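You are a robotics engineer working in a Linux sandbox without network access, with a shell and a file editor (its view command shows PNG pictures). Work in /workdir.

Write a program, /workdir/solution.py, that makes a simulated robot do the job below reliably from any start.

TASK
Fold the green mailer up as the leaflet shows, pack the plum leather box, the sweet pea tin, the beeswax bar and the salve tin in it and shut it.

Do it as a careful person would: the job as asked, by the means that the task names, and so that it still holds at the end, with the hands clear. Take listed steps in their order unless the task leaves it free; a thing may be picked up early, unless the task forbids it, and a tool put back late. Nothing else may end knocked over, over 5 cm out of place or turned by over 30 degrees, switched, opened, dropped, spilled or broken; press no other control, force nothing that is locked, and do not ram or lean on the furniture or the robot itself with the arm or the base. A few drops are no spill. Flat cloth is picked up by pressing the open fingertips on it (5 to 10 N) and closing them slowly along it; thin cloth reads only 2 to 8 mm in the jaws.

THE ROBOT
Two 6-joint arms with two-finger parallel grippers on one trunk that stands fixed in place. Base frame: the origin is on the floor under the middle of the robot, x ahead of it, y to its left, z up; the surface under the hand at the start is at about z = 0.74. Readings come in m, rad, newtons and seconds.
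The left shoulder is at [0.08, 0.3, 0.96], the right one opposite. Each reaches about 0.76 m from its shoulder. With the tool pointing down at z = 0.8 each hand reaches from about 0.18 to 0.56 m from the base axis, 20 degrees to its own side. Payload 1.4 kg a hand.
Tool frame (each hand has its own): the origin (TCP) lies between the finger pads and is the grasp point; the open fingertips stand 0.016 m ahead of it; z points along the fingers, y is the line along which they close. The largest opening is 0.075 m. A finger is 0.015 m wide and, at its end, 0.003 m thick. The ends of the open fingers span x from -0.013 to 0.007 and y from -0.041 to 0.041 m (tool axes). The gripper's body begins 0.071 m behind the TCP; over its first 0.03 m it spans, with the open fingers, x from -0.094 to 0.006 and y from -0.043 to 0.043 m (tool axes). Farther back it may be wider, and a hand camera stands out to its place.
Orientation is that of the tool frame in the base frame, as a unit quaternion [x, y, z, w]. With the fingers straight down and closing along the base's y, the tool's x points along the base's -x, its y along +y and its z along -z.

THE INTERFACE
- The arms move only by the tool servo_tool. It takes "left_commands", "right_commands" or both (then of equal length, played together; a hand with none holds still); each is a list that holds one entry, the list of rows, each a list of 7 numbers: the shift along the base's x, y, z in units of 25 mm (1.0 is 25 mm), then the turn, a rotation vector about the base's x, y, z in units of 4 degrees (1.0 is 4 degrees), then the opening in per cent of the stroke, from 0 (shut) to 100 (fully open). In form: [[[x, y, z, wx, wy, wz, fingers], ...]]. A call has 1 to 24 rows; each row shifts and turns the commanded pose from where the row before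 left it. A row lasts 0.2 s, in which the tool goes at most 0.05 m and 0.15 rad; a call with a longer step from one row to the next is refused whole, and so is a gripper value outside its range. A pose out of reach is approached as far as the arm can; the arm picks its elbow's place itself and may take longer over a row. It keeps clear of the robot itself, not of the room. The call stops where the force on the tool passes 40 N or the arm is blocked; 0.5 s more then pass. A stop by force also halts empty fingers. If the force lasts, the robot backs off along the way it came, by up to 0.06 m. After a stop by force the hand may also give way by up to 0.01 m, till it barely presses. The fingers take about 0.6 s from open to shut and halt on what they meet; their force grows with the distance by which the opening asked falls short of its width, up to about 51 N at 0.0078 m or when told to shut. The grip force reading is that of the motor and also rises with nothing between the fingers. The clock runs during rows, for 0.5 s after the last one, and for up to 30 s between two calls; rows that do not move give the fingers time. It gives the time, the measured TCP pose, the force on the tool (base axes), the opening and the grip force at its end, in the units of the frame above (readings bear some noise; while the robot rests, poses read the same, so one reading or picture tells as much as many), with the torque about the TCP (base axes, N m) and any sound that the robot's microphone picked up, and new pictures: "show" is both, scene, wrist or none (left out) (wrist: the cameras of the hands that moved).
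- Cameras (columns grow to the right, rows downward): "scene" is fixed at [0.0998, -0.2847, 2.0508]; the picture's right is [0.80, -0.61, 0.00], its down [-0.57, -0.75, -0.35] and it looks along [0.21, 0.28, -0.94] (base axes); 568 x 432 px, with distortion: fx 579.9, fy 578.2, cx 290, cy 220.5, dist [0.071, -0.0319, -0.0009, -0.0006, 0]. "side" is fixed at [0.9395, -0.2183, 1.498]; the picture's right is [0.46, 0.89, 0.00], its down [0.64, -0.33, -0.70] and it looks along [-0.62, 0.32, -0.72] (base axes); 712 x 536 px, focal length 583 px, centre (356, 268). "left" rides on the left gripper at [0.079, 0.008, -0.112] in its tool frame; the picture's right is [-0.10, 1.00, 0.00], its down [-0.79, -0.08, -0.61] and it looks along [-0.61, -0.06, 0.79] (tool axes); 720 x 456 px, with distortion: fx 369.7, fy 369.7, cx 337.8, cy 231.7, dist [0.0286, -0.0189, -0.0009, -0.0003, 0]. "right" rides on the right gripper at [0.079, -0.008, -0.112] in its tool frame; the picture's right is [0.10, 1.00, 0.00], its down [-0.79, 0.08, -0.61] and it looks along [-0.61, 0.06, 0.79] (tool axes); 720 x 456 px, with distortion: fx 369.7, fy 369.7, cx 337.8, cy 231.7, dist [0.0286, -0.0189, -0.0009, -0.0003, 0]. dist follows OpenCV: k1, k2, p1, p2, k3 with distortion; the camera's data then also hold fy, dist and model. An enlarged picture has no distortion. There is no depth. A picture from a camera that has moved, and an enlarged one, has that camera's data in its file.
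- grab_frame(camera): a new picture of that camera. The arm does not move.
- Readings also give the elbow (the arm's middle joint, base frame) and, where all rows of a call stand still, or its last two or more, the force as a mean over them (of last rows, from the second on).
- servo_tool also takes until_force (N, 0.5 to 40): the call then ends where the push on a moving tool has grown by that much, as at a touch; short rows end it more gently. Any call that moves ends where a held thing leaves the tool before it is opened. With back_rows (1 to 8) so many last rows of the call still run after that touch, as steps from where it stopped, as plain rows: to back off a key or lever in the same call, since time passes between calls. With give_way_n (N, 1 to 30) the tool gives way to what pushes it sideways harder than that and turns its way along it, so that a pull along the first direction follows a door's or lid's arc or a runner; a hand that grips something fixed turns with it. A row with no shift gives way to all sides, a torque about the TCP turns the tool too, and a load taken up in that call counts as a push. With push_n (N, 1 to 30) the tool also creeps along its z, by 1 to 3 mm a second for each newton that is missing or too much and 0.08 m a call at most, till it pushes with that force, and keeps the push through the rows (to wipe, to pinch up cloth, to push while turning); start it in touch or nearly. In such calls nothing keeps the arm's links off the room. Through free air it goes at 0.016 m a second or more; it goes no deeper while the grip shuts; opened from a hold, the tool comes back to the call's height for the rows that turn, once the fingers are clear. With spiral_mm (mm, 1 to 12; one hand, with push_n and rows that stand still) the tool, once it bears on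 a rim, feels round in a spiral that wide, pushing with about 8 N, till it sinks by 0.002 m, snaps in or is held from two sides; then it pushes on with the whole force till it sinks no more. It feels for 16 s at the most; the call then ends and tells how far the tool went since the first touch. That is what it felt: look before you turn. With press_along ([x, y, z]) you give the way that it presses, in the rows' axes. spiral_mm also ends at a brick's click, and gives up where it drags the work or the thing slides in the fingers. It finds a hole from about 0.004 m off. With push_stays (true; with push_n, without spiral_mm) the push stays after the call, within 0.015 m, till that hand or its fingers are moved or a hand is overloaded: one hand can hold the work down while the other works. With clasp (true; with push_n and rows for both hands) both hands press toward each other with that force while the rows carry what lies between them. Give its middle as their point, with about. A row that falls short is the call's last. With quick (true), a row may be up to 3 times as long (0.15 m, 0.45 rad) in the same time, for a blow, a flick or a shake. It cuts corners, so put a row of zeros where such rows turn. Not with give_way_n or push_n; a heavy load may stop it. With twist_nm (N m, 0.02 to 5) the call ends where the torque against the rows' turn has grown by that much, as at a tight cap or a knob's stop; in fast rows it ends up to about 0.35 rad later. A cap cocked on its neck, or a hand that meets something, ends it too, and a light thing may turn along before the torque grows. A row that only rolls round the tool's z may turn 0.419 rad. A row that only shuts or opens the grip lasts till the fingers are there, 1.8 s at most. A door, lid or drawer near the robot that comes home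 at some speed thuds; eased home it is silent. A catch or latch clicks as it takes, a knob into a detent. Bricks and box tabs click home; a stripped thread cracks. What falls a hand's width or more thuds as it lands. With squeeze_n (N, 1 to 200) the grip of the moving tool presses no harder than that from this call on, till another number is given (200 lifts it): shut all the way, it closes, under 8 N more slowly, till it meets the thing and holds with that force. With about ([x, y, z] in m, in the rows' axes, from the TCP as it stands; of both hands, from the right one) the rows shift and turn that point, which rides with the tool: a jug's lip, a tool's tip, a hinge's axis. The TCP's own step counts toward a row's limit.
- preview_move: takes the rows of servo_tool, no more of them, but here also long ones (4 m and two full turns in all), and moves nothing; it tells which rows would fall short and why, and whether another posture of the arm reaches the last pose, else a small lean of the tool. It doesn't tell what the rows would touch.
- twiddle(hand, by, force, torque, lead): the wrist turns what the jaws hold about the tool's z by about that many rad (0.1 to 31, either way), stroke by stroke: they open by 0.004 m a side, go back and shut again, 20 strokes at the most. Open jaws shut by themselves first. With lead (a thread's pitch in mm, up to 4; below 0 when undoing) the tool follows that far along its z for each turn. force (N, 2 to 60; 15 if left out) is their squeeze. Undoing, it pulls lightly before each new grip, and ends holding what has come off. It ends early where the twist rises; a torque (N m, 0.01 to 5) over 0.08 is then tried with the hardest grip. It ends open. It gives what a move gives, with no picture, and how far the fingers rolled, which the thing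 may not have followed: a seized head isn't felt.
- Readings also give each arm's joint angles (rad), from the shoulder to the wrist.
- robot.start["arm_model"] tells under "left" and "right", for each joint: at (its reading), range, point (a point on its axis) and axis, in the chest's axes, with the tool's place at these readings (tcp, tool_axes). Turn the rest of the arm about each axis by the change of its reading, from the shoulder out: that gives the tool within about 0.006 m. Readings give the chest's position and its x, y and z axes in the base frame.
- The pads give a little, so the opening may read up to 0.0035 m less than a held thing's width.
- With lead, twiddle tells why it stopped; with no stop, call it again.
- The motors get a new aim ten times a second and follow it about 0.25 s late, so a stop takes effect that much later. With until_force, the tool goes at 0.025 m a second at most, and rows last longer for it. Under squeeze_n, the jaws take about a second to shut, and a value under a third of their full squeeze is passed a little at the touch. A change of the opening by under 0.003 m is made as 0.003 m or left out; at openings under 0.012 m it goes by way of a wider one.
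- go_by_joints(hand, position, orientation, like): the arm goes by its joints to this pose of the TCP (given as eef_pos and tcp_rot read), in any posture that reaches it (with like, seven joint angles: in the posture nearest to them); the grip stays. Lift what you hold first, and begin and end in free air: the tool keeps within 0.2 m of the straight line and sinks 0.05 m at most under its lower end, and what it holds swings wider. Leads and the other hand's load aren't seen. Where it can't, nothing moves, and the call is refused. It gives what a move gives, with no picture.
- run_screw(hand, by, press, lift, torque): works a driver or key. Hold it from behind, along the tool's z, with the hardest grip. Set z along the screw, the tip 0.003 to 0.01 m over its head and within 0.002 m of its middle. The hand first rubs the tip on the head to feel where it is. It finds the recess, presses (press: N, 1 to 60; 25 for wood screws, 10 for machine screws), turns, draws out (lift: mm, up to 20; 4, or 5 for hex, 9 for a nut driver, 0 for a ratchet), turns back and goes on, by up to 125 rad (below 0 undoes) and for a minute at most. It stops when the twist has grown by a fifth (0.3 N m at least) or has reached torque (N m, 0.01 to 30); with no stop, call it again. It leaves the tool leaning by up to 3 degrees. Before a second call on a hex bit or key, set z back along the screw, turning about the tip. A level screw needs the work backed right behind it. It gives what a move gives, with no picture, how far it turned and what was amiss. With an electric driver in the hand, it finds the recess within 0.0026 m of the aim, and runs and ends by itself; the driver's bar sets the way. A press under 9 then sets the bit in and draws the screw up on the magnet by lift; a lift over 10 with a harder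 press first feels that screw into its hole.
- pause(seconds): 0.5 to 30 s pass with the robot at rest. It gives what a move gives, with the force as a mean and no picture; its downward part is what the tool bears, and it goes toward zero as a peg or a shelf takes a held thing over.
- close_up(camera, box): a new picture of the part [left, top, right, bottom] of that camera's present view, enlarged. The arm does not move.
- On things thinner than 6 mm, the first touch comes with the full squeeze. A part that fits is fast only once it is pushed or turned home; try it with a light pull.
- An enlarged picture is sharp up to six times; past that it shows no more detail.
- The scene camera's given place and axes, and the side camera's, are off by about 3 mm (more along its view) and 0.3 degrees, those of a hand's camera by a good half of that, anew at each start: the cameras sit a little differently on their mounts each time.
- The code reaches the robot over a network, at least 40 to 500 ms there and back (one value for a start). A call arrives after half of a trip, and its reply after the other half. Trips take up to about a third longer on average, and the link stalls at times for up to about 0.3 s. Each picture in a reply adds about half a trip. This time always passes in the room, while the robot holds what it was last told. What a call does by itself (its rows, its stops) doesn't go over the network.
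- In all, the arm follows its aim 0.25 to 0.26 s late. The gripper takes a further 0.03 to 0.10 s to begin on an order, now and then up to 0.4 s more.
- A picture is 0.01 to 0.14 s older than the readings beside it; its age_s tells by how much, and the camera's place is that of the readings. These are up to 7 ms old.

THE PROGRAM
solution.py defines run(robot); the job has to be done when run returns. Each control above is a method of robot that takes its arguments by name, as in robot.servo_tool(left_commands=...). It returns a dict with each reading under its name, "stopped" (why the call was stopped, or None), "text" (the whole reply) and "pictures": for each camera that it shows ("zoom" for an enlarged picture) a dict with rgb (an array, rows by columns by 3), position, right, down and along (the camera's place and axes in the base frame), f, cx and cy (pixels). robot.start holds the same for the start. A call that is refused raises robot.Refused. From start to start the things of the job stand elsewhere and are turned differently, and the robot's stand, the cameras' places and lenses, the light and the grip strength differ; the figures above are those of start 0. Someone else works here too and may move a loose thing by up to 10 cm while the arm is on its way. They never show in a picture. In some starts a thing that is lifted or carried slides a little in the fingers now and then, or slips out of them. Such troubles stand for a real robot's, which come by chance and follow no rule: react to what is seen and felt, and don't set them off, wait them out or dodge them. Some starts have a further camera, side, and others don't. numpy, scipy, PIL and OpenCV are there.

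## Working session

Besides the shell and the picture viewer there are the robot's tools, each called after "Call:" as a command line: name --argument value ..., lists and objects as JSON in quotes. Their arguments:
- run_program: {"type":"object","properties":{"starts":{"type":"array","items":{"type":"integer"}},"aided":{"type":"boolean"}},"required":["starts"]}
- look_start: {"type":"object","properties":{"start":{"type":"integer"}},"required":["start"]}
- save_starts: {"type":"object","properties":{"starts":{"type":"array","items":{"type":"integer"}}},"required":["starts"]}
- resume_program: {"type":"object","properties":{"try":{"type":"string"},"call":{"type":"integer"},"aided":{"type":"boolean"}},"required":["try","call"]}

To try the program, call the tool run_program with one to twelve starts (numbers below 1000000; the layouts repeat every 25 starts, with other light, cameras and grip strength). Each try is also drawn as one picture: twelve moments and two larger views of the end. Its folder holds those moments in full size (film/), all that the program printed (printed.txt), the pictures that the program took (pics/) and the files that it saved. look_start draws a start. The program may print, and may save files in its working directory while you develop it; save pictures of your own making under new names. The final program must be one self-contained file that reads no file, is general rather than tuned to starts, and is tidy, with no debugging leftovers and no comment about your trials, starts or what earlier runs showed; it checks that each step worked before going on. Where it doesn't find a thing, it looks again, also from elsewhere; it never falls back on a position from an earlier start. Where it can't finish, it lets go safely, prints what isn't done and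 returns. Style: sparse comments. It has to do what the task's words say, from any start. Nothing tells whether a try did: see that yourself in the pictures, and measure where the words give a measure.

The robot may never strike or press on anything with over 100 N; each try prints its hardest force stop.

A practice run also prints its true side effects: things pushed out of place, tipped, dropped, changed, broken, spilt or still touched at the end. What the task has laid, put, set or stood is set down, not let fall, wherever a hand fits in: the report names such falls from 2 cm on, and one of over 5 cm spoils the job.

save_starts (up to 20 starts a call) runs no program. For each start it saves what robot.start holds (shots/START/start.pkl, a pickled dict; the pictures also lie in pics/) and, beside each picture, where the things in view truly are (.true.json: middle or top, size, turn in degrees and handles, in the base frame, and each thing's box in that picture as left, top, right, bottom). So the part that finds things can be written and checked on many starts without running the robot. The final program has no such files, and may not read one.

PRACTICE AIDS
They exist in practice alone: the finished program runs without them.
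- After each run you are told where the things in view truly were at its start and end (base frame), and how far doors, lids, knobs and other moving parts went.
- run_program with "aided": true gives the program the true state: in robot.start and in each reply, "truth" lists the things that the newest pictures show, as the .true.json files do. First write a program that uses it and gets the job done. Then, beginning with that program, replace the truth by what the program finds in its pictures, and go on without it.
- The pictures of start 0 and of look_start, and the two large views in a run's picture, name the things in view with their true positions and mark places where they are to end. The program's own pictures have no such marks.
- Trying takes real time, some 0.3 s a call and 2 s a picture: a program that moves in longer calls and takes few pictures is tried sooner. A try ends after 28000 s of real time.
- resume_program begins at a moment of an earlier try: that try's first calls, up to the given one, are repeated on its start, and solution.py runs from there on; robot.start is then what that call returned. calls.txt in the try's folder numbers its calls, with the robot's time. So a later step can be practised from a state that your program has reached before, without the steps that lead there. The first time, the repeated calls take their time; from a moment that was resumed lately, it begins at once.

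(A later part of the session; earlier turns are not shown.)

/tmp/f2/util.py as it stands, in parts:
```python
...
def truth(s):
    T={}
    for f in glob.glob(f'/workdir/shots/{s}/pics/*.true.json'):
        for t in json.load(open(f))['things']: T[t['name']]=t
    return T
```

```bash
cd /workdir; cat src/i_pack.py src/x_base.py flow.py exp.py mk.sh dry.py
```

```text
class Item:
    """Size in mm, the place in the box, and the turns of the jaws against the item's width with which it is put there."""

    def __init__(self, size, place, turns):
        self.half, self.place, self.turns, self.round = mm(*size) / 2, mm(*place, 0), turns, size[0] == size[1]

    def width(self, turn):
        return 2 * self.half[int(turn % 180 == 0)]


ITEMS = {
    'plum leather box': Item((70, 45, 18), (0, -63), (0, 180)),
    'beeswax bar': Item((70, 30, 17), (0, 69), (0, 180)),
    'salve tin': Item((48, 48, 18), (30, 6), range(0, 360, 15)),
    'sweet pea tin': Item((60, 42, 17), (-26, 6), (90, 270))}
LATTICE = np.array(list(product(steps(-1, 1, 0.7), (-1, 0, 1), (-1, 1))))
LEANS = np.arange(0, 56, 5)
GRASPS = np.array([by_tip(rot(EY, -a) @ DOWN, mm(0, 0, -5 + 7 * np.cos(a) + 6 * np.sin(a)), mm(0, 0, 9)) for a in rad(LEANS)])
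CARRY = 12


class Packer(Lid):
    """Picking the items up and setting them down."""

    def plan_carry(self, hand, name, targets, turns, swings=(0,)):
        """The best grasp with which an item gets to one of the targets: pairs of a pose, y along the jaws, and its drawback."""
        item, space = ITEMS[name], self.room(hand, None, [name], True)
        width = max(map(item.width, turns))

        def costs(gap, *poses):
            return sum(space.cost(hand, T.reshape(-1, 4, 4), min(gap, STROKE)).reshape(T.shape[:2]) for T in poses)

        options = list(product(turns, swings))
        picks = np.array([self.things[name][0] @ pose(rot(EZ, rad(turn + swing))) @ GRASPS for turn, swing in options])
        taking = costs(width + 0.022, picks, picks @ pose(p=-0.06 * EZ), pose(p=0.05 * EZ) @ picks) + [[(swing / 5) ** 2] for _, swing in options]
        places = np.array([T @ GRASPS for T, _ in targets])
        above = pose(p=0.095 * EZ - 0.03 * places[..., :3, 2] * (1, 1, 0)) @ places
        setting = costs(width + 0.008, places, above) + [[dislike] for _, dislike in targets]
        total = taking[:, None] + setting + (LEANS / 30) ** 2 + np.abs(solve_joints(hand, picks)[:, None] - solve_joints(hand, above)).max(-1)
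        i, j, lean = np.unravel_index(total.argmin(), total.shape)
        log('   carry', hand, name, round(total.min()), options[i], LEANS[lean], round(taking[i, lean]), round(setting[j, lean]), j)
        if total.min() < TIGHT:
            turn, swing = options[i]
            plan = Plan(total.min(), hand, Aim(picks[i, lean] @ pose(p=-0.06 * EZ), min(item.width(turn) + 0.024, STROKE)), [above[j, lean], places[j, lean]])
            plan.pick, plan.grasp = (pose(rot(EZ, rad(turn + a))) @ GRASPS[lean] for a in (swing, 0))
            plan.width = item.width(turn)
            return plan

    def plan_pack(self, hand, name):
        item, targets = ITEMS[name], []
        half = np.array([item.width(item.turns[0] + 90), item.width(item.turns[0]), 2 * item.half[2]]) / 2
        for swing, pitch, tilt in product((0, -7, 7), (0, -9, 9), (0, 5, 10) if abs(item.place[1]) > 0.03 else (0,)):
            R = rot(EX, np.sign(item.place[1]) * rad(tilt)) @ rot(EY, rad(pitch)) @ rot(EZ, rad(swing))
            targets.append((self.belief.M @ pose(R, item.place + (CARD + np.abs(R[2]) @ half) * EZ), (swing / 3) ** 2 + (pitch / 3) ** 2 + (tilt / 6) ** 2))
        return self.plan_carry(hand, name, targets, item.turns, (0,) if item.round else (0, -8, 8))

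    def plan_fetch(self, hand, name):
        """A way to bring an item that lies awkwardly to a free spot beside the box."""
        item, space, targets = ITEMS[name], self.space(None, [name]), []
        for x, y in product(mm(-40, 10, 60), mm(200, 250, 300)):
            spot = apply(self.home, (x, SIDE[hand] * y, item.half[2]))
            if space.room(np.array([spot + 0.06 * EZ]), 0.1)[0] > 0.068:
                dislike = (np.linalg.norm(spot[:2] - (0.4, 0.27 * SIDE[hand])) / 0.04) ** 2
                targets += [(pose(rot(EZ, rad(turn)), spot), dislike) for turn in (-50, 50)]
        turns = item.turns if item.round else [turn for turn in range(0, 360, 90) if item.width(turn) < 0.065]
        return targets and self.plan_carry(hand, name, targets, turns, (0,) if item.round else (0, -9, 9, -18, 18))

    def carry(self, plan, name):
        hand, arm, item, before = plan.hand, self.arms[plan.hand], ITEMS[name], self.belief.M
        self.arrange({OTHER[hand]: PARKED[OTHER[hand]], hand: plan.entry})
        self.grab(hand)
        self.true_things()
        T = self.things[name][0] @ plan.pick
        self.move({hand: [Aim(T @ pose(p=-0.028 * EZ))]}, 0.012)
        self.settle([hand], 0.003)
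        self.move({hand: [Aim(T)]}, 0.008)
        self.move({hand: [Aim(T, 0)]}, rest=1, squeeze_n=CARRY)
        del self.things[name]
        self.move({hand: [Aim(shifted(T, 0.01 * EZ), rows=2), Aim(shifted(T, 0.05 * EZ))]}, 0.015, carrying=True)
        self.cargo[hand] = apply(inv(plan.grasp), LATTICE * item.half)
        self.arrange({hand: Aim(plan.path[0], 0)})
        del self.cargo[hand]
        self.look([hand])
        above, place = (self.belief.M @ inv(before) @ T for T in plan.path)
        self.move({hand: [Aim(between(above, place, 0.1), rows=2), Aim(between(above, place, 0.72))]}, 0.012, carrying=True)
        self.settle([hand], 0.0025)
        self.move({hand: [Aim(shifted(place, 0.004 * EZ)), Aim(place, push=-1.5 * EZ, rows=2)]}, 0.006)
        self.move({hand: [Aim(place, plan.width + 0.008, rows=3), Aim(place, rows=1), Aim(between(above, place, 0.7), rows=3), Aim(above)]}, 0.018, squeeze_n=200)
        T = place @ inv(plan.grasp)
        self.things[name] = pose(rot(EZ, heading(T)), T[:3, 3]), item.half


import pickle, os, time, traceback
np.set_printoptions(suppress=True, precision=3, linewidth=200)
LOG = open('log.txt', 'w')
def log(*a):
    print(*a, file=LOG, flush=True)
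SHORT = lambda k: k.replace('left ', 'L').replace('right ', 'R').replace(' wall', '').replace('wall ', '').replace('lid wing', 'wing').replace('front ear', 'fe').replace('back ear', 'be').replace('lid tuck', 'tuck').replace(' flap', '')
LONG = {SHORT(n): n for n in FOLDS}
ITEM_NAMES = ('plum leather box', 'sweet pea tin', 'beeswax bar', 'salve tin')
def tool(down, across):
    z = unit(down); x = unit(np.asarray(across, float) - z * (z @ across))
    return np.c_[x, np.cross(z, x), z]
class _P(pickle.Pickler):
    def persistent_id(s, o):
        if isinstance(o, type) and globals().get(o.__name__) is o: return o.__name__
class _U(pickle.Unpickler):
    def persistent_load(s, n): return globals()[n]
class X(Job):
    cheat = stepwise = False; fresh = ()
    def __init__(s, robot):
        s.n = 0; s.fing = {}; s.ang = {}; s.data = []; s.t = 0; s.trueM = None; s.true = {}; s.seen = set()
        super().__init__(robot)
        s.note(robot.start); log('wall clock', time.strftime('%X'))
    def note(s, r):
        for t in r.get('truth') or []:
            s.true[t['name']] = t
            if 'now' in t and t['name'].startswith('green'): s.ang[SHORT(t['name'][13:])] = t['now']; s.seen.add(SHORT(t['name'][13:]))
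            if t['name'] == 'green mailer': s.trueM = pose(rot(EZ, rad(t['yaw'] + 90)), t['centre'][:2] + [.74]); s.tilt = t['tilt']; s.truez = t['centre'][2]
    def true_things(s):
        for n in ITEM_NAMES:
            if n in s.true: t = s.true[n]; s.things[n] = pose(rot(EZ, rad(t['yaw'])), t['centre']), np.array(t['size']) / 2
    def show_truth(s, tag, belief=True):
        if s.trueM is None:
            log('  ', tag, s.n, f'{s.t:.0f}s', s.belief['place'], ' '.join(f'{SHORT(k)}:{v:.0f}' for k, v in s.belief.angles.items() if abs(v) > .6)); return
        b = s.belief.angles
        log('  ', tag, s.n, f'{s.t:.0f}s', 'dM', (apply(inv(s.M), s.trueM[:3, 3])[:2] * 1000).round(1).tolist(), round(deg(rotvec(s.trueM[:3, :3] @ s.M[:3, :3].T))[2], 1), f'tilt{s.tilt}' if s.tilt else '',
            ' '.join(f"{k}:{v:.0f}{'' if k in s.seen else '?'}" + (f'({b[LONG[k]]:.0f})' if k in LONG and abs(b[LONG[k]] - v) > 1.5 else '') for k, v in sorted(s.ang.items()) if abs(v) > .6 or k in LONG and abs(b[LONG[k]]) > 1.5))
        s.fresh, s.seen = s.seen, set()
    def adopt(s):
        s.belief.set('place', (*s.trueM[:2, 3], heading(s.trueM)), [1e-3, 1e-3, .01])
        for k, v in s.ang.items():
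            if k in LONG and (k in s.fresh or not s.cheat): s.belief.set(LONG[k], rad(v), .01)
    def look(s, cameras=None, folds=()):
        tally = super().look(cameras, folds)
        s.show_truth('LOOK ' + str(sum(tally.values()).astype(int).tolist()))
        if s.cheat: s.adopt()
        return tally
    def report(s):
        s.zoom('side' if 'side' in s.fixed else 'scene', s.outline()); s.show_truth('MID')
        for h, a in s.arms.items():
            if np.abs(a.aim.push).max() > .5 and a.aim.push[2] > -10:
                d = solve_joints(h, a.sent) - a.q
                fr = FRICTION + FRICTION_RISE * np.abs(loads(h, a.q, a.push)); tau = STIFFNESS * (d - a.way * fr); J = np.array([give(h, a.q, e) * STIFFNESS for e in np.eye(3)]); w = 1 / (STIFFNESS * fr)
                F = np.linalg.lstsq(J.T * w[:, None], tau * w, rcond=None)[0]
                log('      force', h, (F @ s.M[:3, :3]).round(1), 'ff', (a.aim.push @ s.M[:3, :3]).round(1))
    M = property(lambda s: s.belief.M)
    def checkpoint(s, name):
        d = dict(s.__dict__); d.pop('robot'); d['data'] = []
        _P(open(f'ck_{name}.pkl', 'wb')).dump(d); log('CHECKPOINT', name, s.n, f't={s.t}', time.strftime('%X'), f'cpu {time.process_time():.0f}')
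    @classmethod
    def restore(c, robot, f):
        s = c.__new__(c); s.__dict__.update(_U(open('/workdir/runs/' + f, 'rb')).load()); s.robot = robot; s.n0 = s.n
        for k, v in dict(cargo={}, clicks=0, home=s.M, bounds=mm(280, 280, 440)).items(): s.__dict__.setdefault(k, v)
        s.belief.__dict__.setdefault('locked', set())
        return s
    def rewind(s, run, n):
        s.n = n; s.note(s.robot.start)
        for h, a in s.arms.items():
            a.read(s.robot.start)
            D = [d for d in pickle.load(open(f'/workdir/runs/{run}/data.pkl', 'rb')) if d['h'] == h and d['n'] <= n]
            if D:
                d = D[-1]; a.restart(d['rows'][-1][6] * STROKE / 100); a.way, a.push = d['way'], d['push']; a.path = a.links
                a.aim = Aim(a.T, a.aim.gap, a.push); a.sent = joint_frames(h, d['cmd'])[0]
    def call(s, control, **k):
        before = {h: a.q.copy() for h, a in s.arms.items()}
        s.n += 1
        r = super().call(control, **k); s.t = r.get('time', s.t); s.note(r)
        if control == 'servo_tool':
            extra = [l[:150] for l in r['text'].split('\n') if not l.startswith(('time', 'left_', 'right_', 'chest', 'left joints', 'right joints', 'truth', 'stopped')) and l]
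            log(s.n, f'{s.t:.0f}s', *[f"{h[0]} {s.tip(h).round().astype(int).tolist()} e{((a.T[:3,3]-a.aim.T[:3,3])@s.M[:3,:3]*1000).round(0).astype(int).tolist()} F{a.force.round().astype(int).tolist()} g{a.gap*1000:.0f}" for h, a in s.arms.items() if h + '_commands' in k], (r['stopped'] or '')[:90], extra or '')
            for h, a in s.arms.items():
                if h + '_commands' in k:
                    s.data.append(dict(n=s.n, h=h, q=a.q, before=before[h], cmd=solve_joints(h, a.sent), wanted=a.wanted, way=a.way, push=a.aim.push, rows=k[h + '_commands'][0], F=a.force))
            pickle.dump(s.data, open('data.pkl', 'wb'))
        return r
    def tip(s, h):
        return (apply(inv(s.M) @ s.arms[h].T, (0, s.fing.get(h, 0) * s.arms[h].gap / 2, .016)) * 1000).round(1)
    def at(s, p, R, f=0, gap=.075, push=(0, 0, 0)):
        a = Aim(s.M @ pose(R, np.array(p) / 1000 - R @ np.array([0, f * gap / 2, .016])), gap, s.M[:3, :3] @ push); a.f = f
        return a
    def go(s, left=None, right=None, settle=False, **k):
        P = {h: v if isinstance(v, list) else [v] for h, v in (('left', left), ('right', right)) if v is not None}
        for h, v in P.items():
            for a in v:
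                s.fing[h] = getattr(a, 'f', 0)
                if joint_room(solve_joints(h, a.T)) < .02: log('   TIGHT', h, solve_joints(h, a.T))
        r = s.move(P, **k)
        if settle: s.settle(P)
        return r
def guard(f):
    def run(robot):
        try: f(robot)
        except Exception:
            log(traceback.format_exc()[-900:])
        log('END', time.strftime('%X'), f'cpu {time.process_time():.0f}')
    return run
def after(x,fold,*others):
    x.belief.loosen('place',[.002,.002,.015])
    for o in others: x.belief.loosen(o,rad(4))
    x.look(folds=[fold] if fold else [])
def pry_ear(x,wall,hands=HANDS):
    for k in range(3):
        p=best_plan([x.plan_pry(h,wall) for h in hands],'ear',0); ear=f'{p.hand} {wall} ear'
        x.pry(p); x.creased({ear:40}); after(x,ear)
        if x.belief.angles[ear]>9: break
    x.checkpoint(wall+'pry')
    return p.hand
def s_back(x):
    h=pry_ear(x,'back')
    p=best_plan((x.plan_hoist(h,'back',a) for a in (65,55,45)),'ear',25)
    arc=x.hoist(p)
    x.move({h:[Aim(a.T,0,-EZ/2) for a in arc[::-1][:len(arc)//2+1]]},.015,.11); x.let_go()
    x.creased({'back':55}); after(x,'back',h+' back ear'); x.checkpoint('backhoist')
def plan_back(x,h):
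    s=SIDE[h]; A=[*steps(x.belief.angles['back']-1,118,12),124,128,131,140,150]; S=[{'back':a} for a in A]
    return x.plan_push(h,('back',h+' wing','lid','tuck'),[mm(np.interp(a,(85,118,124,131),(200,180,160,121)),s*np.interp(a,(50,90,131),(112,102,70)),0) for a in A],S,(OTHER[h]+' outer',OTHER[h]+' inner'),16)
def s_push(x):
    x.push(best_plan((plan_back(x,h) for h in HANDS),'lid',40))
    after(x,'back','lid','left back ear','right back ear'); x.checkpoint('back')
def s_front(x):
    x.belief.set('left front ear',rad(15),.01); x.belief.set('right front ear',rad(15),.01)
    for a in (55,48,41):
        P=[p for p in (x.plan_hoist(h,'front',a) for h in HANDS) if p and p.cost<30]
        if P: break
    x.belief.set('left front ear',0,.01); x.belief.set('right front ear',0,.01)
    h=pry_ear(x,'front',[p.hand for p in P])
    p=best_plan((x.plan_hoist(h,'front',b) for b in (a,a-7,a-14)),'ear',40)
    x.hoist(p); x.belief.set('front',rad(a-4),rad(6)); after(x,'front',h+' front ear'); x.checkpoint('fronthoist')
    x.grip_front(best_plan([x.plan_grip(OTHER[h])],'front')); x.belief.loosen('place',[.006,.006,.03]); after(x,None,h+' front ear'); x.checkpoint('grip')
def s_ears(x):
    h=OTHER[x.holding]
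    for wall in ('front','back'):
        e=f'{h} {wall} ear'; S=[{e:a} for a in steps(x.belief.angles[e]-1,158,15)]
        x.push(best_plan([x.plan_push(h,(e,),mm(-104 if wall=='front' else 93,SIDE[h]*150,0),S)],e))
        after(x,e,wall); x.checkpoint(SHORT(e))
def s_flap(x):
    global STEPWISE
    h=OTHER[x.holding]
    for k,v in enumerate(((4.5,5),(6,8),(6,3))):
        STEPWISE=k>0 or x.stepwise
        x.pry(best_plan([x.plan_flap(h,*v)],'side')); x.creased({h+' outer':56}); after(x,h+' outer',h+' top',h+' inner')
        if x.belief.angles[h+' outer']>12: break
    STEPWISE=False; x.checkpoint(h+'flap')
def s_raise(x):
    h=OTHER[x.holding]
    if x.belief.angles['back']<83:
        S=[{'back':a} for a in steps(x.belief.angles['back']-3,95,8)]
        x.push(best_plan((x.plan_push(h,(h+' wing','lid'),mm(a,SIDE[h]*b,0),S) for a,b in ((200,104),(230,104),(175,104),(250,85))),'lid',25))
        after(x,'back','lid'); x.checkpoint('raise')
def s_bridge(x):
    x.bridge(best_plan([x.plan_bridge(OTHER[x.holding])],'ears')); after(x,None); x.checkpoint('bridge')
def s_side(x):
    global STEPWISE
    h=OTHER[x.holding]
    STEPWISE=x.stepwise
    x.roll_side(best_plan([x.plan_side(h)],'side')); STEPWISE=False
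    after(x,None,'front','back'); x.checkpoint(h+'side')
def s_pack(x,names=None):
    x.let_go()
    for n in names or ITEMS:
        for k in range(2):
            x.true_things()
            H=sorted(HANDS,key=lambda h:-SIDE[h]*x.things[n][0][1,3])[:1]
            p=x.plan_pack(H[0],n)
            x.carry(p or best_plan([x.plan_fetch(H[0],n)],n),n); x.look(); x.checkpoint(n.split()[0]+('' if p else 'fetch'))
            if n in x.true: t=x.true[n]; log('      item',n,(apply(inv(x.M),t['centre'])*1000).round(1),round(t['yaw']-deg(heading(x.M))),t.get('tilt'))
            if p: break
def s_tuck(x):
    h=OTHER[x.holding]
    x.fold_tuck(best_plan((x.plan_tuck(h,*v) for v in ((110,-13),(102,-15),(96,-20))),'tuck',15)); after(x,'tuck','lid'); x.checkpoint('tuck')
def s_wing(x):
    global STEPWISE
    h=OTHER[x.holding]
    for k in range(2):
        STEPWISE=x.stepwise or k>0
        x.fold_wing(best_plan([x.plan_wing(h)],'wing')); STEPWISE=False; after(x,h+' wing','lid'); x.checkpoint(h+'wing')
        if x.belief.angles[h+' wing']>76: break
def s_shut(x,hands=HANDS):
    x.let_go(); x.backstop(best_plan([x.plan_backstop(h) for h in hands],'back',0)); h=OTHER[x.holding]
    x.shut(best_plan([x.plan_shut(h,a) for a in (15,25,35)],'lid',0))
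    x.belief.set('lid',rad(88),rad(15)); x.belief.set('tuck',rad(90),rad(5)); after(x,'lid'); x.checkpoint('shut')
def s_lid(x,h='left'):
    x.grip_side(h); s_tuck(x); s_wing(x); x.grip_side(OTHER[h]); s_wing(x); s_shut(x)
@guard
def run(robot):
    x=X.restore(robot,'040_start22/ck_rightwing.pkl')
    s_shut(x); x.adopt(); x.arrange(PARKED); x.look(); x.checkpoint('end')
#!/bin/bash
cd /workdir; cat src/[a-w]_*.py src/x_base.py $@ > solution.py; python3 -m py_compile solution.py
"""kinematic dry run of flow.py steps"""
import sys,glob,pickle,json,time,io
from util import load,truth,Image
for _f in sorted(glob.glob('/workdir/src/[a-w]_*.py')): exec(compile(open(_f).read(),_f,'exec'))
exec(compile(open('/workdir/src/x_base.py').read().replace("open('log.txt', 'w')","sys.stdout"),'x_base','exec'))
exec(compile(open('/workdir/flow.py').read(),'flow.py','exec'))
_d=open('/workdir/dev.py').read(); exec(_d[_d.index('def true_M'):])
VERB=[0]
def log(*a):
    if VERB[0]: print(*a)
class Fake:
    def __init__(s,st): s.start=pickle.load(open(f'/workdir/shots/{st}/start.pkl','rb'))
class Dry(X):
    def move(s,paths,step=.025,turn=.11,rest=0,**k):
        P={h:spread(s.arms[h].aim,p,step,turn) for h,p in paths.items()}
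        s.t+=.2*(np.ceil(max(l for l,_ in P.values()))+rest+1)+.8
        for h,(l,at) in P.items():
            a=s.arms[h]; a.aim=at(1); a.path=s.belief.joints(h,a.aim.T); a.push=a.aim.push; a.q=a.wanted=a.path-slack(loads(h,a.path,a.push),a.way); a.sent=joint_frames(h,a.q)[0]; a.gap=a.aim.gap or (.06 if k.get('squeeze_n')==SQUEEZE else .003)
    def look(s,cameras=None,folds=()):
        s.t+=.4; return {n:np.array([50.,50.]) for n in PANELS}
    def report(s): pass
    def grab(s,c): pass
    def settle(s,*a,**k): pass
    def checkpoint(s,n): log('CK',n,round(s.t)); s.done=n
def mk(st=None,P=None,**ang):
    w=Dry(Fake(16 if st is None else st)); M=true_M(st) if P is None else pose(rot(EZ,rad(P[2])),(P[0],P[1],.74))
    w.belief.set('place',(*M[:2,3],heading(M)),.001); w.done=''
    w.home=M
    if st is not None:
        M0=w.home=true_M(st)
        for n,t in truth(st).items():
            if n in ITEM_NAMES: w.things[n]=pose(rot(EZ,rad(t['yaw'])),t['centre']),np.array(t['size'])/2
    w.move({h:[PARKED[h]] for h in HANDS}); put(w,**ang); return w
def put(w,**ang):
    for k,v in ang.items(): w.belief.set(LONG.get(k,k),rad(v),.01)
def ck(f):
    w=Dry.restore(None,f); w.done=''; return w
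def pic(w,views=((180,50),(-90,25),(-35,30)),hands=None,state=None,size=.7,text=''):
    H=hands or [(h,a.aim.T,a.aim.gap) for h,a in w.arms.items()]
    return [draw(w.belief.poses(state),H,w.M[:3,3]+.08*EZ,az=az+deg(heading(w.M)),el=el,size=size,boxes=list(w.things.values()),text=text) for az,el in views]
def attempt(w,*fs):
    try:
        for f in fs: f(w)
        return 'ok'
    except Failure as e: return f'FAIL after {w.done}: {e}'
```

```bash
cd /workdir; cat util.py dev.py mont.py; ls runs | tail -30; ls shots/3 shots/3/pics
```

```text
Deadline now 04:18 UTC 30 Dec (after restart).
Run 038: second side: walls stay 87 under first lock, top reaches 98. Pinch at z=38/30 N too weak to slide tabs -> pinch LOW (lean 40, tip z 20), no re-orientation (drags box 10 mm).
Lid plan: pack; hold by pressing side-wall top (bridge pose, tips y>=101); tuck pre-crease by pinch to ~112 (NOT more: its spring holds the lid); wings push to 160 at s=40,d=38; jaws straddle lid/tuck corner (tau 110 at lid 62), then press.
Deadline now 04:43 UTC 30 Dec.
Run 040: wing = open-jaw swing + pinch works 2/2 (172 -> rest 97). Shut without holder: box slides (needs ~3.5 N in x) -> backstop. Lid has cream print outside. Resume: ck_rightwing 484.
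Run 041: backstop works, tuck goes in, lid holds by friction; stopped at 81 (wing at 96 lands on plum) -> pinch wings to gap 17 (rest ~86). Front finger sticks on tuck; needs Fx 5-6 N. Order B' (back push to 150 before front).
import json,glob,pickle,numpy as np,cv2
from PIL import Image
def load(f):
    f=f.replace('.png','')
    j=json.load(open(f+'.json'))
    p={k:(np.array(v) if isinstance(v,list) else v) for k,v in j.items()}
    p['rgb']=np.array(Image.open(f+'.png').convert('RGB'))
    return p
def project(p,X):
    X=np.asarray(X,float)
    d=X-p['position']
    z=d@p['along']; x=d@p['right']/z; y=d@p['down']/z
    if p.get('dist') is not None:
        k1,k2,p1,p2,k3=p['dist']; r2=np.minimum(x*x+y*y,2.5); g=1+k1*r2+k2*r2**2+k3*r2**3
        x,y=x*g+2*p1*x*y+p2*(r2+2*x*x), y*g+p1*(r2+2*y*y)+2*p2*x*y
    return np.stack([p['f']*x+p['cx'],p.get('fy',p['f'])*y+p['cy']],-1)
def truth(s):
    T={}
    for f in glob.glob(f'/workdir/shots/{s}/pics/*.true.json'):
        for t in json.load(open(f))['things']: T[t['name']]=t
    return T
import sys,glob,pickle,json,time
from util import load,truth,Image
for _f in sorted(glob.glob('/workdir/src/[a-w]_*.py')):
    exec(compile(open(_f).read(),_f,'exec'))
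log=print
np.set_printoptions(suppress=True,precision=3,linewidth=200)
def true_M(s):
    T=truth(s);m=T['green mailer'];c=np.array(m['centre']);a=rad(m['yaw']+90)
    return pose(rot(EZ,a),(c[0],c[1],.74))
def grid(ims,cols,w=None,out='/workdir/pics/a.png'):
    w=w or ims[0].shape[1];h=int(w*ims[0].shape[0]/ims[0].shape[1])
    ims=[cv2.resize(i,(w,h),interpolation=cv2.INTER_AREA) for i in ims]
    while len(ims)%cols: ims.append(ims[0]*0)
    Image.fromarray(np.vstack([np.hstack(ims[i:i+cols]) for i in range(0,len(ims),cols)])).save(out)
def draw(panels,hands,centre,az=-35,el=30,size=.6,boxes=(),W=480,text=''):
    """orthographic sketch; hands: list of (hand,T,gap)"""
    f=np.array([np.cos(rad(el))*np.cos(rad(az)),np.cos(rad(el))*np.sin(rad(az)),-np.sin(rad(el))]);r=unit(np.cross(f,EZ));d=np.cross(f,r)
    P=lambda X:np.round(np.c_[(X-centre)@r,(X-centre)@d]*W/size+(W/2,W*.45)).astype(np.int32)
    im=np.full((W*3//4,W,3),235,np.uint8);items=[]
    for n,T in panels.items():
        X=apply(T,np.c_[PANELS[n].rings[0],np.zeros(len(PANELS[n].rings[0]))]);items.append(((X.mean(0)-centre)@f+(1 if X[:,2].max()<.745 else 0),'p',X,abs(T[:3,2]@unit([.3,.5,.8]))))
    for T,h in list(boxes)+STAND[:1]:
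        C=apply(T,np.array([[a,b,c] for a in(-1,1) for b in(-1,1) for c in(-1,1)])*h);items.append((-9,'b',C,0))
    for h,T,g in hands:
        X,rr=body(h,solve_joints(h,T),g,FINE)
        for x,a in zip(X[0],rr): items.append(((x-centre)@f,'s',x[None],(a,h)))
    for _,k,X,e in sorted(items,key=lambda i:-i[0]):
        if k=='p': cv2.fillPoly(im,[P(X)],(40,int(110+90*e),60));cv2.polylines(im,[P(X)],True,(0,60,0),1)
        elif k=='b':
            U=P(X)
            for i in range(8):
                for j in (1,2,4):
                    if not i&j: cv2.line(im,tuple(U[i]),tuple(U[i|j]),(120,120,120),1)
        else:
            cv2.circle(im,tuple(P(X)[0]),max(1,int(e[0]*W/size)),(200,120,110) if e[1]=='left' else (110,130,210),-1);cv2.circle(im,tuple(P(X)[0]),max(1,int(e[0]*W/size)),(60,60,60),1)
    cv2.putText(im,text,(4,14),0,.45,(0,0,0))
    return im
def overlay(v,poses,marks=True):
    im=np.clip(255*(v.rgb/255)**.75,0,255).astype(np.uint8).copy()
    im[v.hidden>0,2]=170
    for name,p in PANELS.items():
        X=apply(poses[name],np.c_[p.rings[0],np.full(len(p.rings[0]),CARD*(apply(inv(poses[name]),v.T[:3,3])[2]>0))])
        if v.depth(X).min()>.01 and not marks: cv2.polylines(im,[np.round(v.project(X)*16).astype(np.int32)],True,(255,255,0),1,cv2.LINE_AA,4)
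    if marks:
      for name,sp,uv,n in v.edges(poses,PANELS):
        if not len(sp): continue
        off=v.green_ends(uv,n,np.full(len(uv),4.))
        for u,o in zip(uv,off): cv2.circle(im,tuple(np.round(u).astype(int)),1,(255,255,0) if abs(o)<2 else (255,0,0),-1)
    return im
def start_views(s):
    st=pickle.load(open(f'/workdir/shots/{s}/start.pkl','rb'))
    J={h:np.delete(st[h+'_joint angles'],2) for h in HANDS}
    return {c:View(c,p,J) for c,p in st['pictures'].items()}
def hide(b,v,gaps=(.075,.075)):
    b.aim(v)
    v.hide([(lambda X,r:(X[0],r))(*body(h,v.joints[h]+b[h+' joints'],g,FINE)) for h,g in zip(HANDS,gaps)],STAND[:1])
import sys,glob
from PIL import Image, ImageDraw
def mont(fs,out,cols=3,w=None):
    ims=[Image.open(f).convert('RGB') for f in fs]
    if w: ims=[i.resize((w,int(i.height*w/i.width)),Image.LANCZOS) for i in ims]
    W=max(i.width for i in ims);H=max(i.height for i in ims)
    cols=min(cols,len(ims))
    m=Image.new('RGB',(W*cols,H*((len(ims)+cols-1)//cols)))
    for k,(i,f) in enumerate(zip(ims,fs)):
        ImageDraw.Draw(i).text((3,3),f.split('/')[-1][:-4],fill=(255,255,0))
        m.paste(i,((k%cols)*W,(k//cols)*H))
    m.save(out)
if __name__=='__main__':
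    cols=int(sys.argv[1]);w=int(sys.argv[2])
    mont(sys.argv[3:],'/workdir/pics/a.png',cols,w or None)
025_start16
025_start5
026_start16
026_start2
026_start22
027_start16
027_start2
027_start22
028_start16
028_start2
028_start22
028_start5
029_start16
029_start2
029_start22
029_start5
030_start16
031_start2
031_start22
031_start5
032_start22
033_start22
034_start22
035_start22
036_start22
037_start22
038_start22
039_start22
040_start22
041_start22
shots/3:
pics
start.pkl

shots/3/pics:
000_left.json
000_left.png
000_left.true.json
000_right.json
000_right.png
000_right.true.json
000_scene.json
000_scene.png
000_scene.true.json
000_side.json
000_side.png
000_side.true.json
```

View /workdir/pics/a.png

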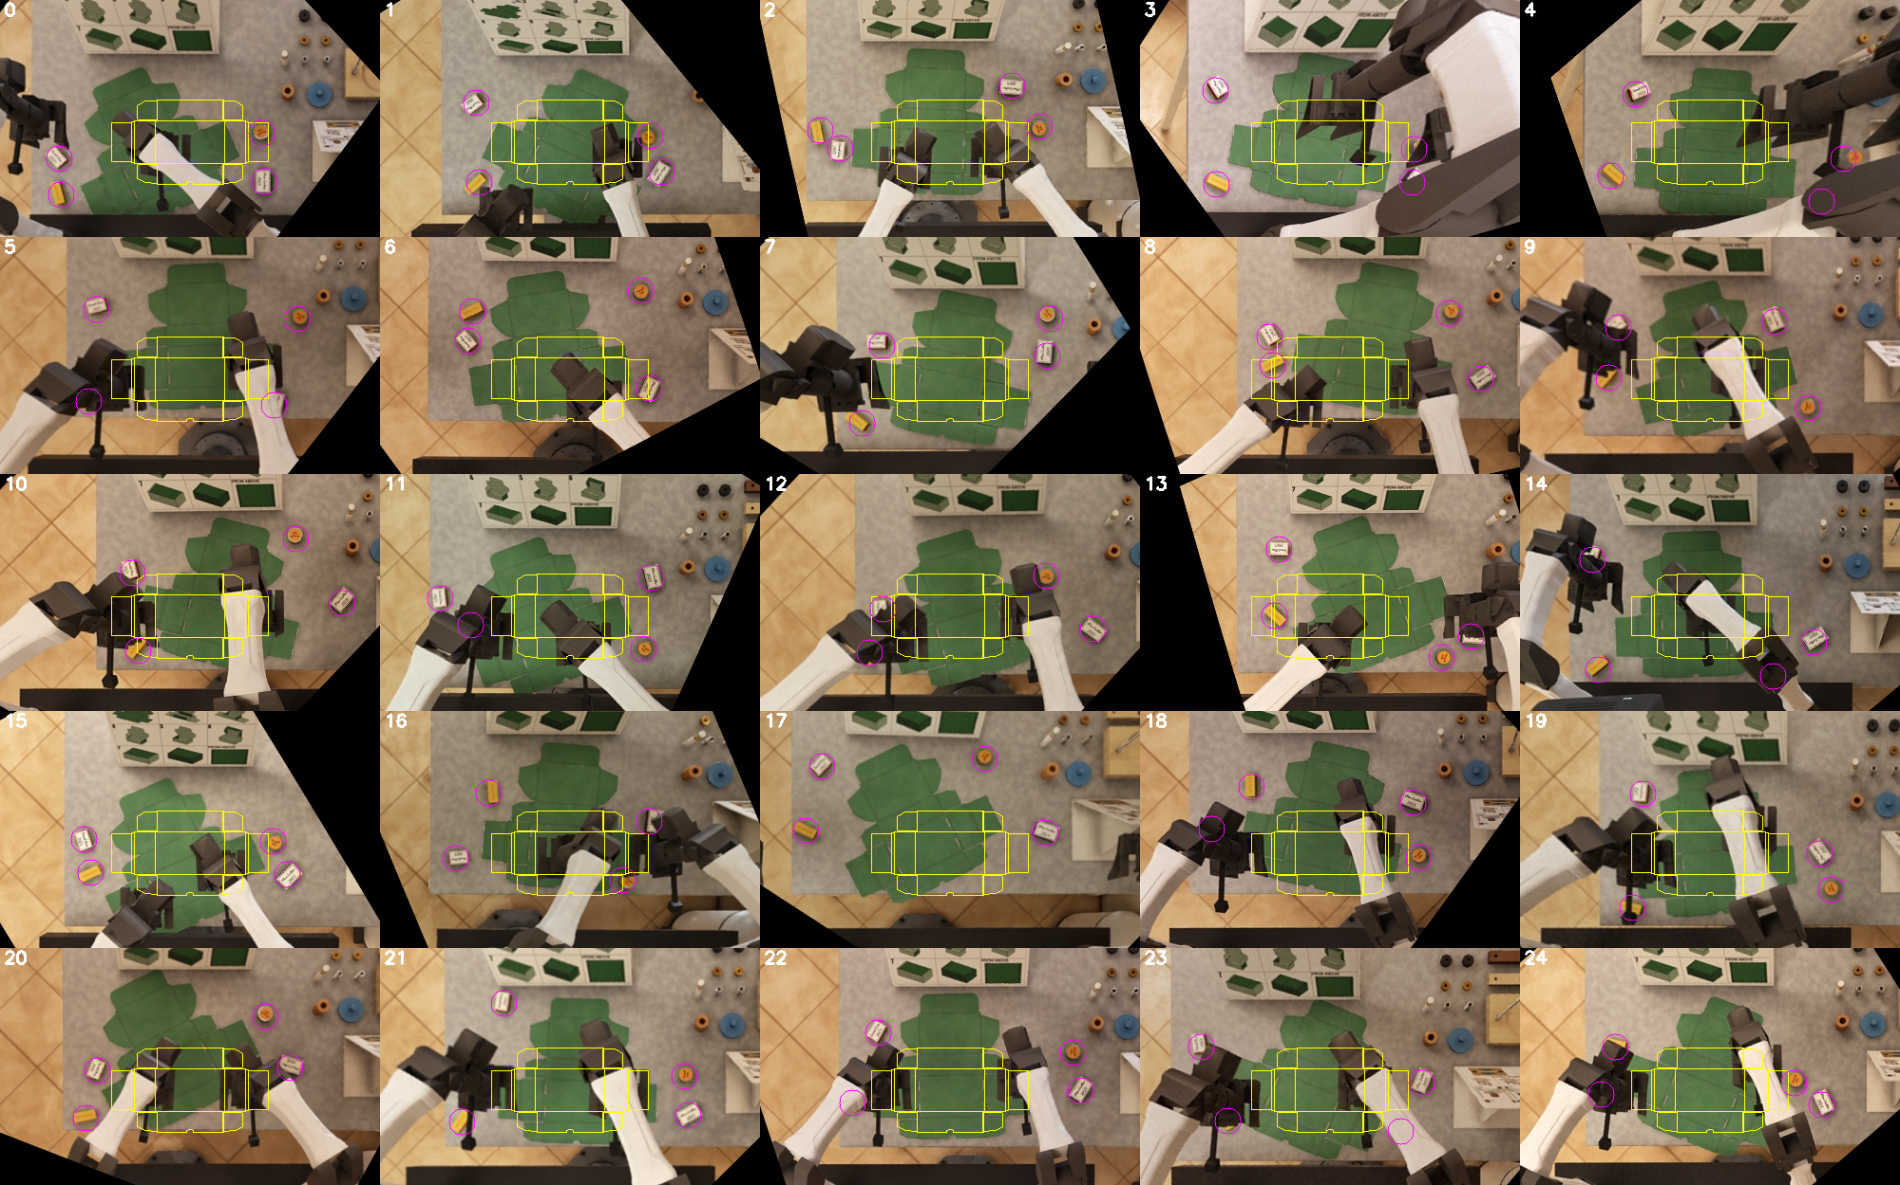

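```bash
cd /workdir; cat t9.py; python3 - <<'E'
from util import *
for s in range(25):
    T=truth(s); m=T['green mailer']
    print(s, np.round(m['centre'][:2],3), round(m['yaw']+90), [ (n.split()[0], np.round(T[n]['centre'][:2],2).tolist(), round(T[n]['yaw'])) for n in ('plum leather box','salve tin','sweet pea tin','beeswax bar') if n in T])
print([n for n in truth(3) if not n.startswith('green')])
print({n:(t.get('centre'),t.get('size'),t.get('yaw')) for n,t in truth(3).items() if not n.startswith('green')})
E
```

```text
from dry import *
VERB[0]=1
w=ck('040_start22/ck_rightwing.pkl'); w.let_go()
w.backstop(best_plan([w.plan_backstop(h) for h in HANDS],'back',0)); b=w.holding; h=OTHER[b]
p=best_plan([w.plan_shut(h,a) for a in (15,25,35)],'lid',0)
ims=[]; S=[m[0] for m in w.shutting(15)][1:]
for k in (0,6,7,9):
    H=[(h,p.path[k].T,p.path[k].gap),(b,w.arms[b].aim.T,0)]
    ims+=pic(w,views=((180,85),(-90*SIDE[h],3),(180,10)),hands=H,state=S[k],size=.55,text=str(k))
grid(ims,3)
w=ck('040_start22/ck_rightwing.pkl'); s_shut(w); w.arrange(PARKED); print(w.t)
0 [0.307 0.091] 25 [('plum', [0.27, -0.23], 180), ('salve', [0.43, -0.23], 118), ('sweet', [0.35, 0.41], -140), ('beeswax', [0.24, 0.41], -164)]
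1 [0.306 0.019] -25 [('plum', [0.31, -0.29], 147), ('salve', [0.42, -0.25], -115), ('sweet', [0.52, 0.3], 126), ('beeswax', [0.27, 0.29], 133)]
2 [0.376 0.053] -3 [('plum', [0.58, -0.2], 85), ('salve', [0.45, -0.28], 20), ('sweet', [0.38, 0.35], 174), ('beeswax', [0.44, 0.41], 12)]
3 [0.345 0.069] -11 [('plum', [0.27, -0.26], 51), ('salve', [0.38, -0.26], -146), ('sweet', [0.56, 0.36], 32), ('beeswax', [0.27, 0.36], 65)]
4 [ 0.302 -0.008] -4 [('plum', [0.21, -0.35], -156), ('salve', [0.35, -0.42], -24), ('sweet', [0.55, 0.24], -67), ('beeswax', [0.29, 0.31], -131)]
5 [ 0.435 -0.029] 3 [('plum', [0.32, -0.27], 168), ('salve', [0.59, -0.34], -118), ('sweet', [0.62, 0.3], -74), ('beeswax', [0.33, 0.32], 165)]
6 [0.415 0.062] 9 [('plum', [0.37, -0.25], 156), ('salve', [0.68, -0.22], -55), ('sweet', [0.52, 0.32], 42), ('beeswax', [0.62, 0.31], 116)]
7 [ 0.341 -0.006] -11 [('plum', [0.48, -0.31], -4), ('salve', [0.59, -0.32], -139), ('sweet', [0.51, 0.22], 89), ('beeswax', [0.26, 0.28], -127)]
8 [ 0.434 -0.129] -11 [('plum', [0.4, -0.48], 125), ('salve', [0.61, -0.38], 17), ('sweet', [0.53, 0.19], 30), ('beeswax', [0.44, 0.18], 116)]
9 [ 0.378 -0.022] 15 [('plum', [0.58, -0.2], -156), ('salve', [0.31, -0.31], -7), ('sweet', [0.56, 0.29], 128), ('beeswax', [0.4, 0.32], -41)]
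10 [ 0.371 -0.09 ] -14 [('plum', [0.44, -0.48], -40), ('salve', [0.64, -0.33], 92), ('sweet', [0.54, 0.18], -166), ('beeswax', [0.29, 0.16], 141)]
11 [0.319 0.061] 21 [('plum', [0.52, -0.26], -166), ('salve', [0.3, -0.23], -136), ('sweet', [0.46, 0.41], -174), ('beeswax', [0.37, 0.32], -177)]
12 [ 0.347 -0.072] 16 [('plum', [0.36, -0.45], -127), ('salve', [0.53, -0.3], 82), ('sweet', [0.42, 0.21], 4), ('beeswax', [0.28, 0.25], -172)]
13 [ 0.386 -0.133] 19 [('plum', [0.34, -0.44], 85), ('salve', [0.27, -0.35], 166), ('sweet', [0.61, 0.16], 88), ('beeswax', [0.4, 0.18], -133)]
14 [0.333 0.052] 2 [('plum', [0.32, -0.33], 122), ('salve', [0.21, -0.2], 7), ('sweet', [0.58, 0.37], -21), ('beeswax', [0.23, 0.35], 130)]
15 [0.312 0.016] 24 [('plum', [0.33, -0.31], -46), ('salve', [0.44, -0.26], -106), ('sweet', [0.44, 0.33], -162), ('beeswax', [0.34, 0.32], 115)]
16 [0.422 0.034] -5 [('plum', [0.5, -0.25], 174), ('salve', [0.31, -0.17], -135), ('sweet', [0.38, 0.36], 96), ('beeswax', [0.59, 0.26], 4)]
17 [0.42 0.08] 26 [('plum', [0.46, -0.3], -110), ('salve', [0.7, -0.11], 145), ('sweet', [0.68, 0.4], -44), ('beeswax', [0.47, 0.45], 63)]
18 [0.419 0.033] -12 [('plum', [0.56, -0.26], -110), ('salve', [0.39, -0.28], -42), ('sweet', [0.48, 0.37], -166), ('beeswax', [0.61, 0.25], -179)]
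19 [ 0.34 -0.02] 5 [('plum', [0.4, -0.35], 37), ('salve', [0.28, -0.38], -154), ('sweet', [0.59, 0.21], 174), ('beeswax', [0.23, 0.24], 76)]
20 [0.453 0.027] 27 [('plum', [0.47, -0.32], 73), ('salve', [0.63, -0.24], 56), ('sweet', [0.46, 0.29], 156), ('beeswax', [0.31, 0.33], -78)]
21 [ 0.363 -0.022] -2 [('plum', [0.32, -0.37], -61), ('salve', [0.44, -0.36], -3), ('sweet', [0.67, 0.21], -10), ('beeswax', [0.3, 0.34], -36)]
22 [ 0.38  -0.007] 1 [('plum', [0.4, -0.41], -32), ('salve', [0.52, -0.39], -178), ('sweet', [0.58, 0.23], -30), ('beeswax', [0.36, 0.31], 30)]
23 [0.35  0.087] -23 [('plum', [0.42, -0.29], -22), ('salve', [0.27, -0.22], -103), ('sweet', [0.54, 0.4], 7), ('beeswax', [0.3, 0.32], -151)]
24 [0.36  0.037] -22 [('plum', [0.35, -0.35], -155), ('salve', [0.42, -0.27], -22), ('sweet', [0.39, 0.34], 12), ('beeswax', [0.54, 0.3], 77)]
['plum leather box', 'sweet pea tin', 'beeswax bar', 'salve tin']
{'plum leather box': ([0.273, -0.259, 0.749], [0.07, 0.045, 0.018], 51.0), 'sweet pea tin': ([0.563, 0.361, 0.748], [0.06, 0.042, 0.017], 32.0), 'beeswax bar': ([0.267, 0.359, 0.748], [0.07, 0.03, 0.017], 65.0), 'salve tin': ([0.377, -0.264, 0.749], [0.048, 0.048, 0.018], -146.0)}
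```

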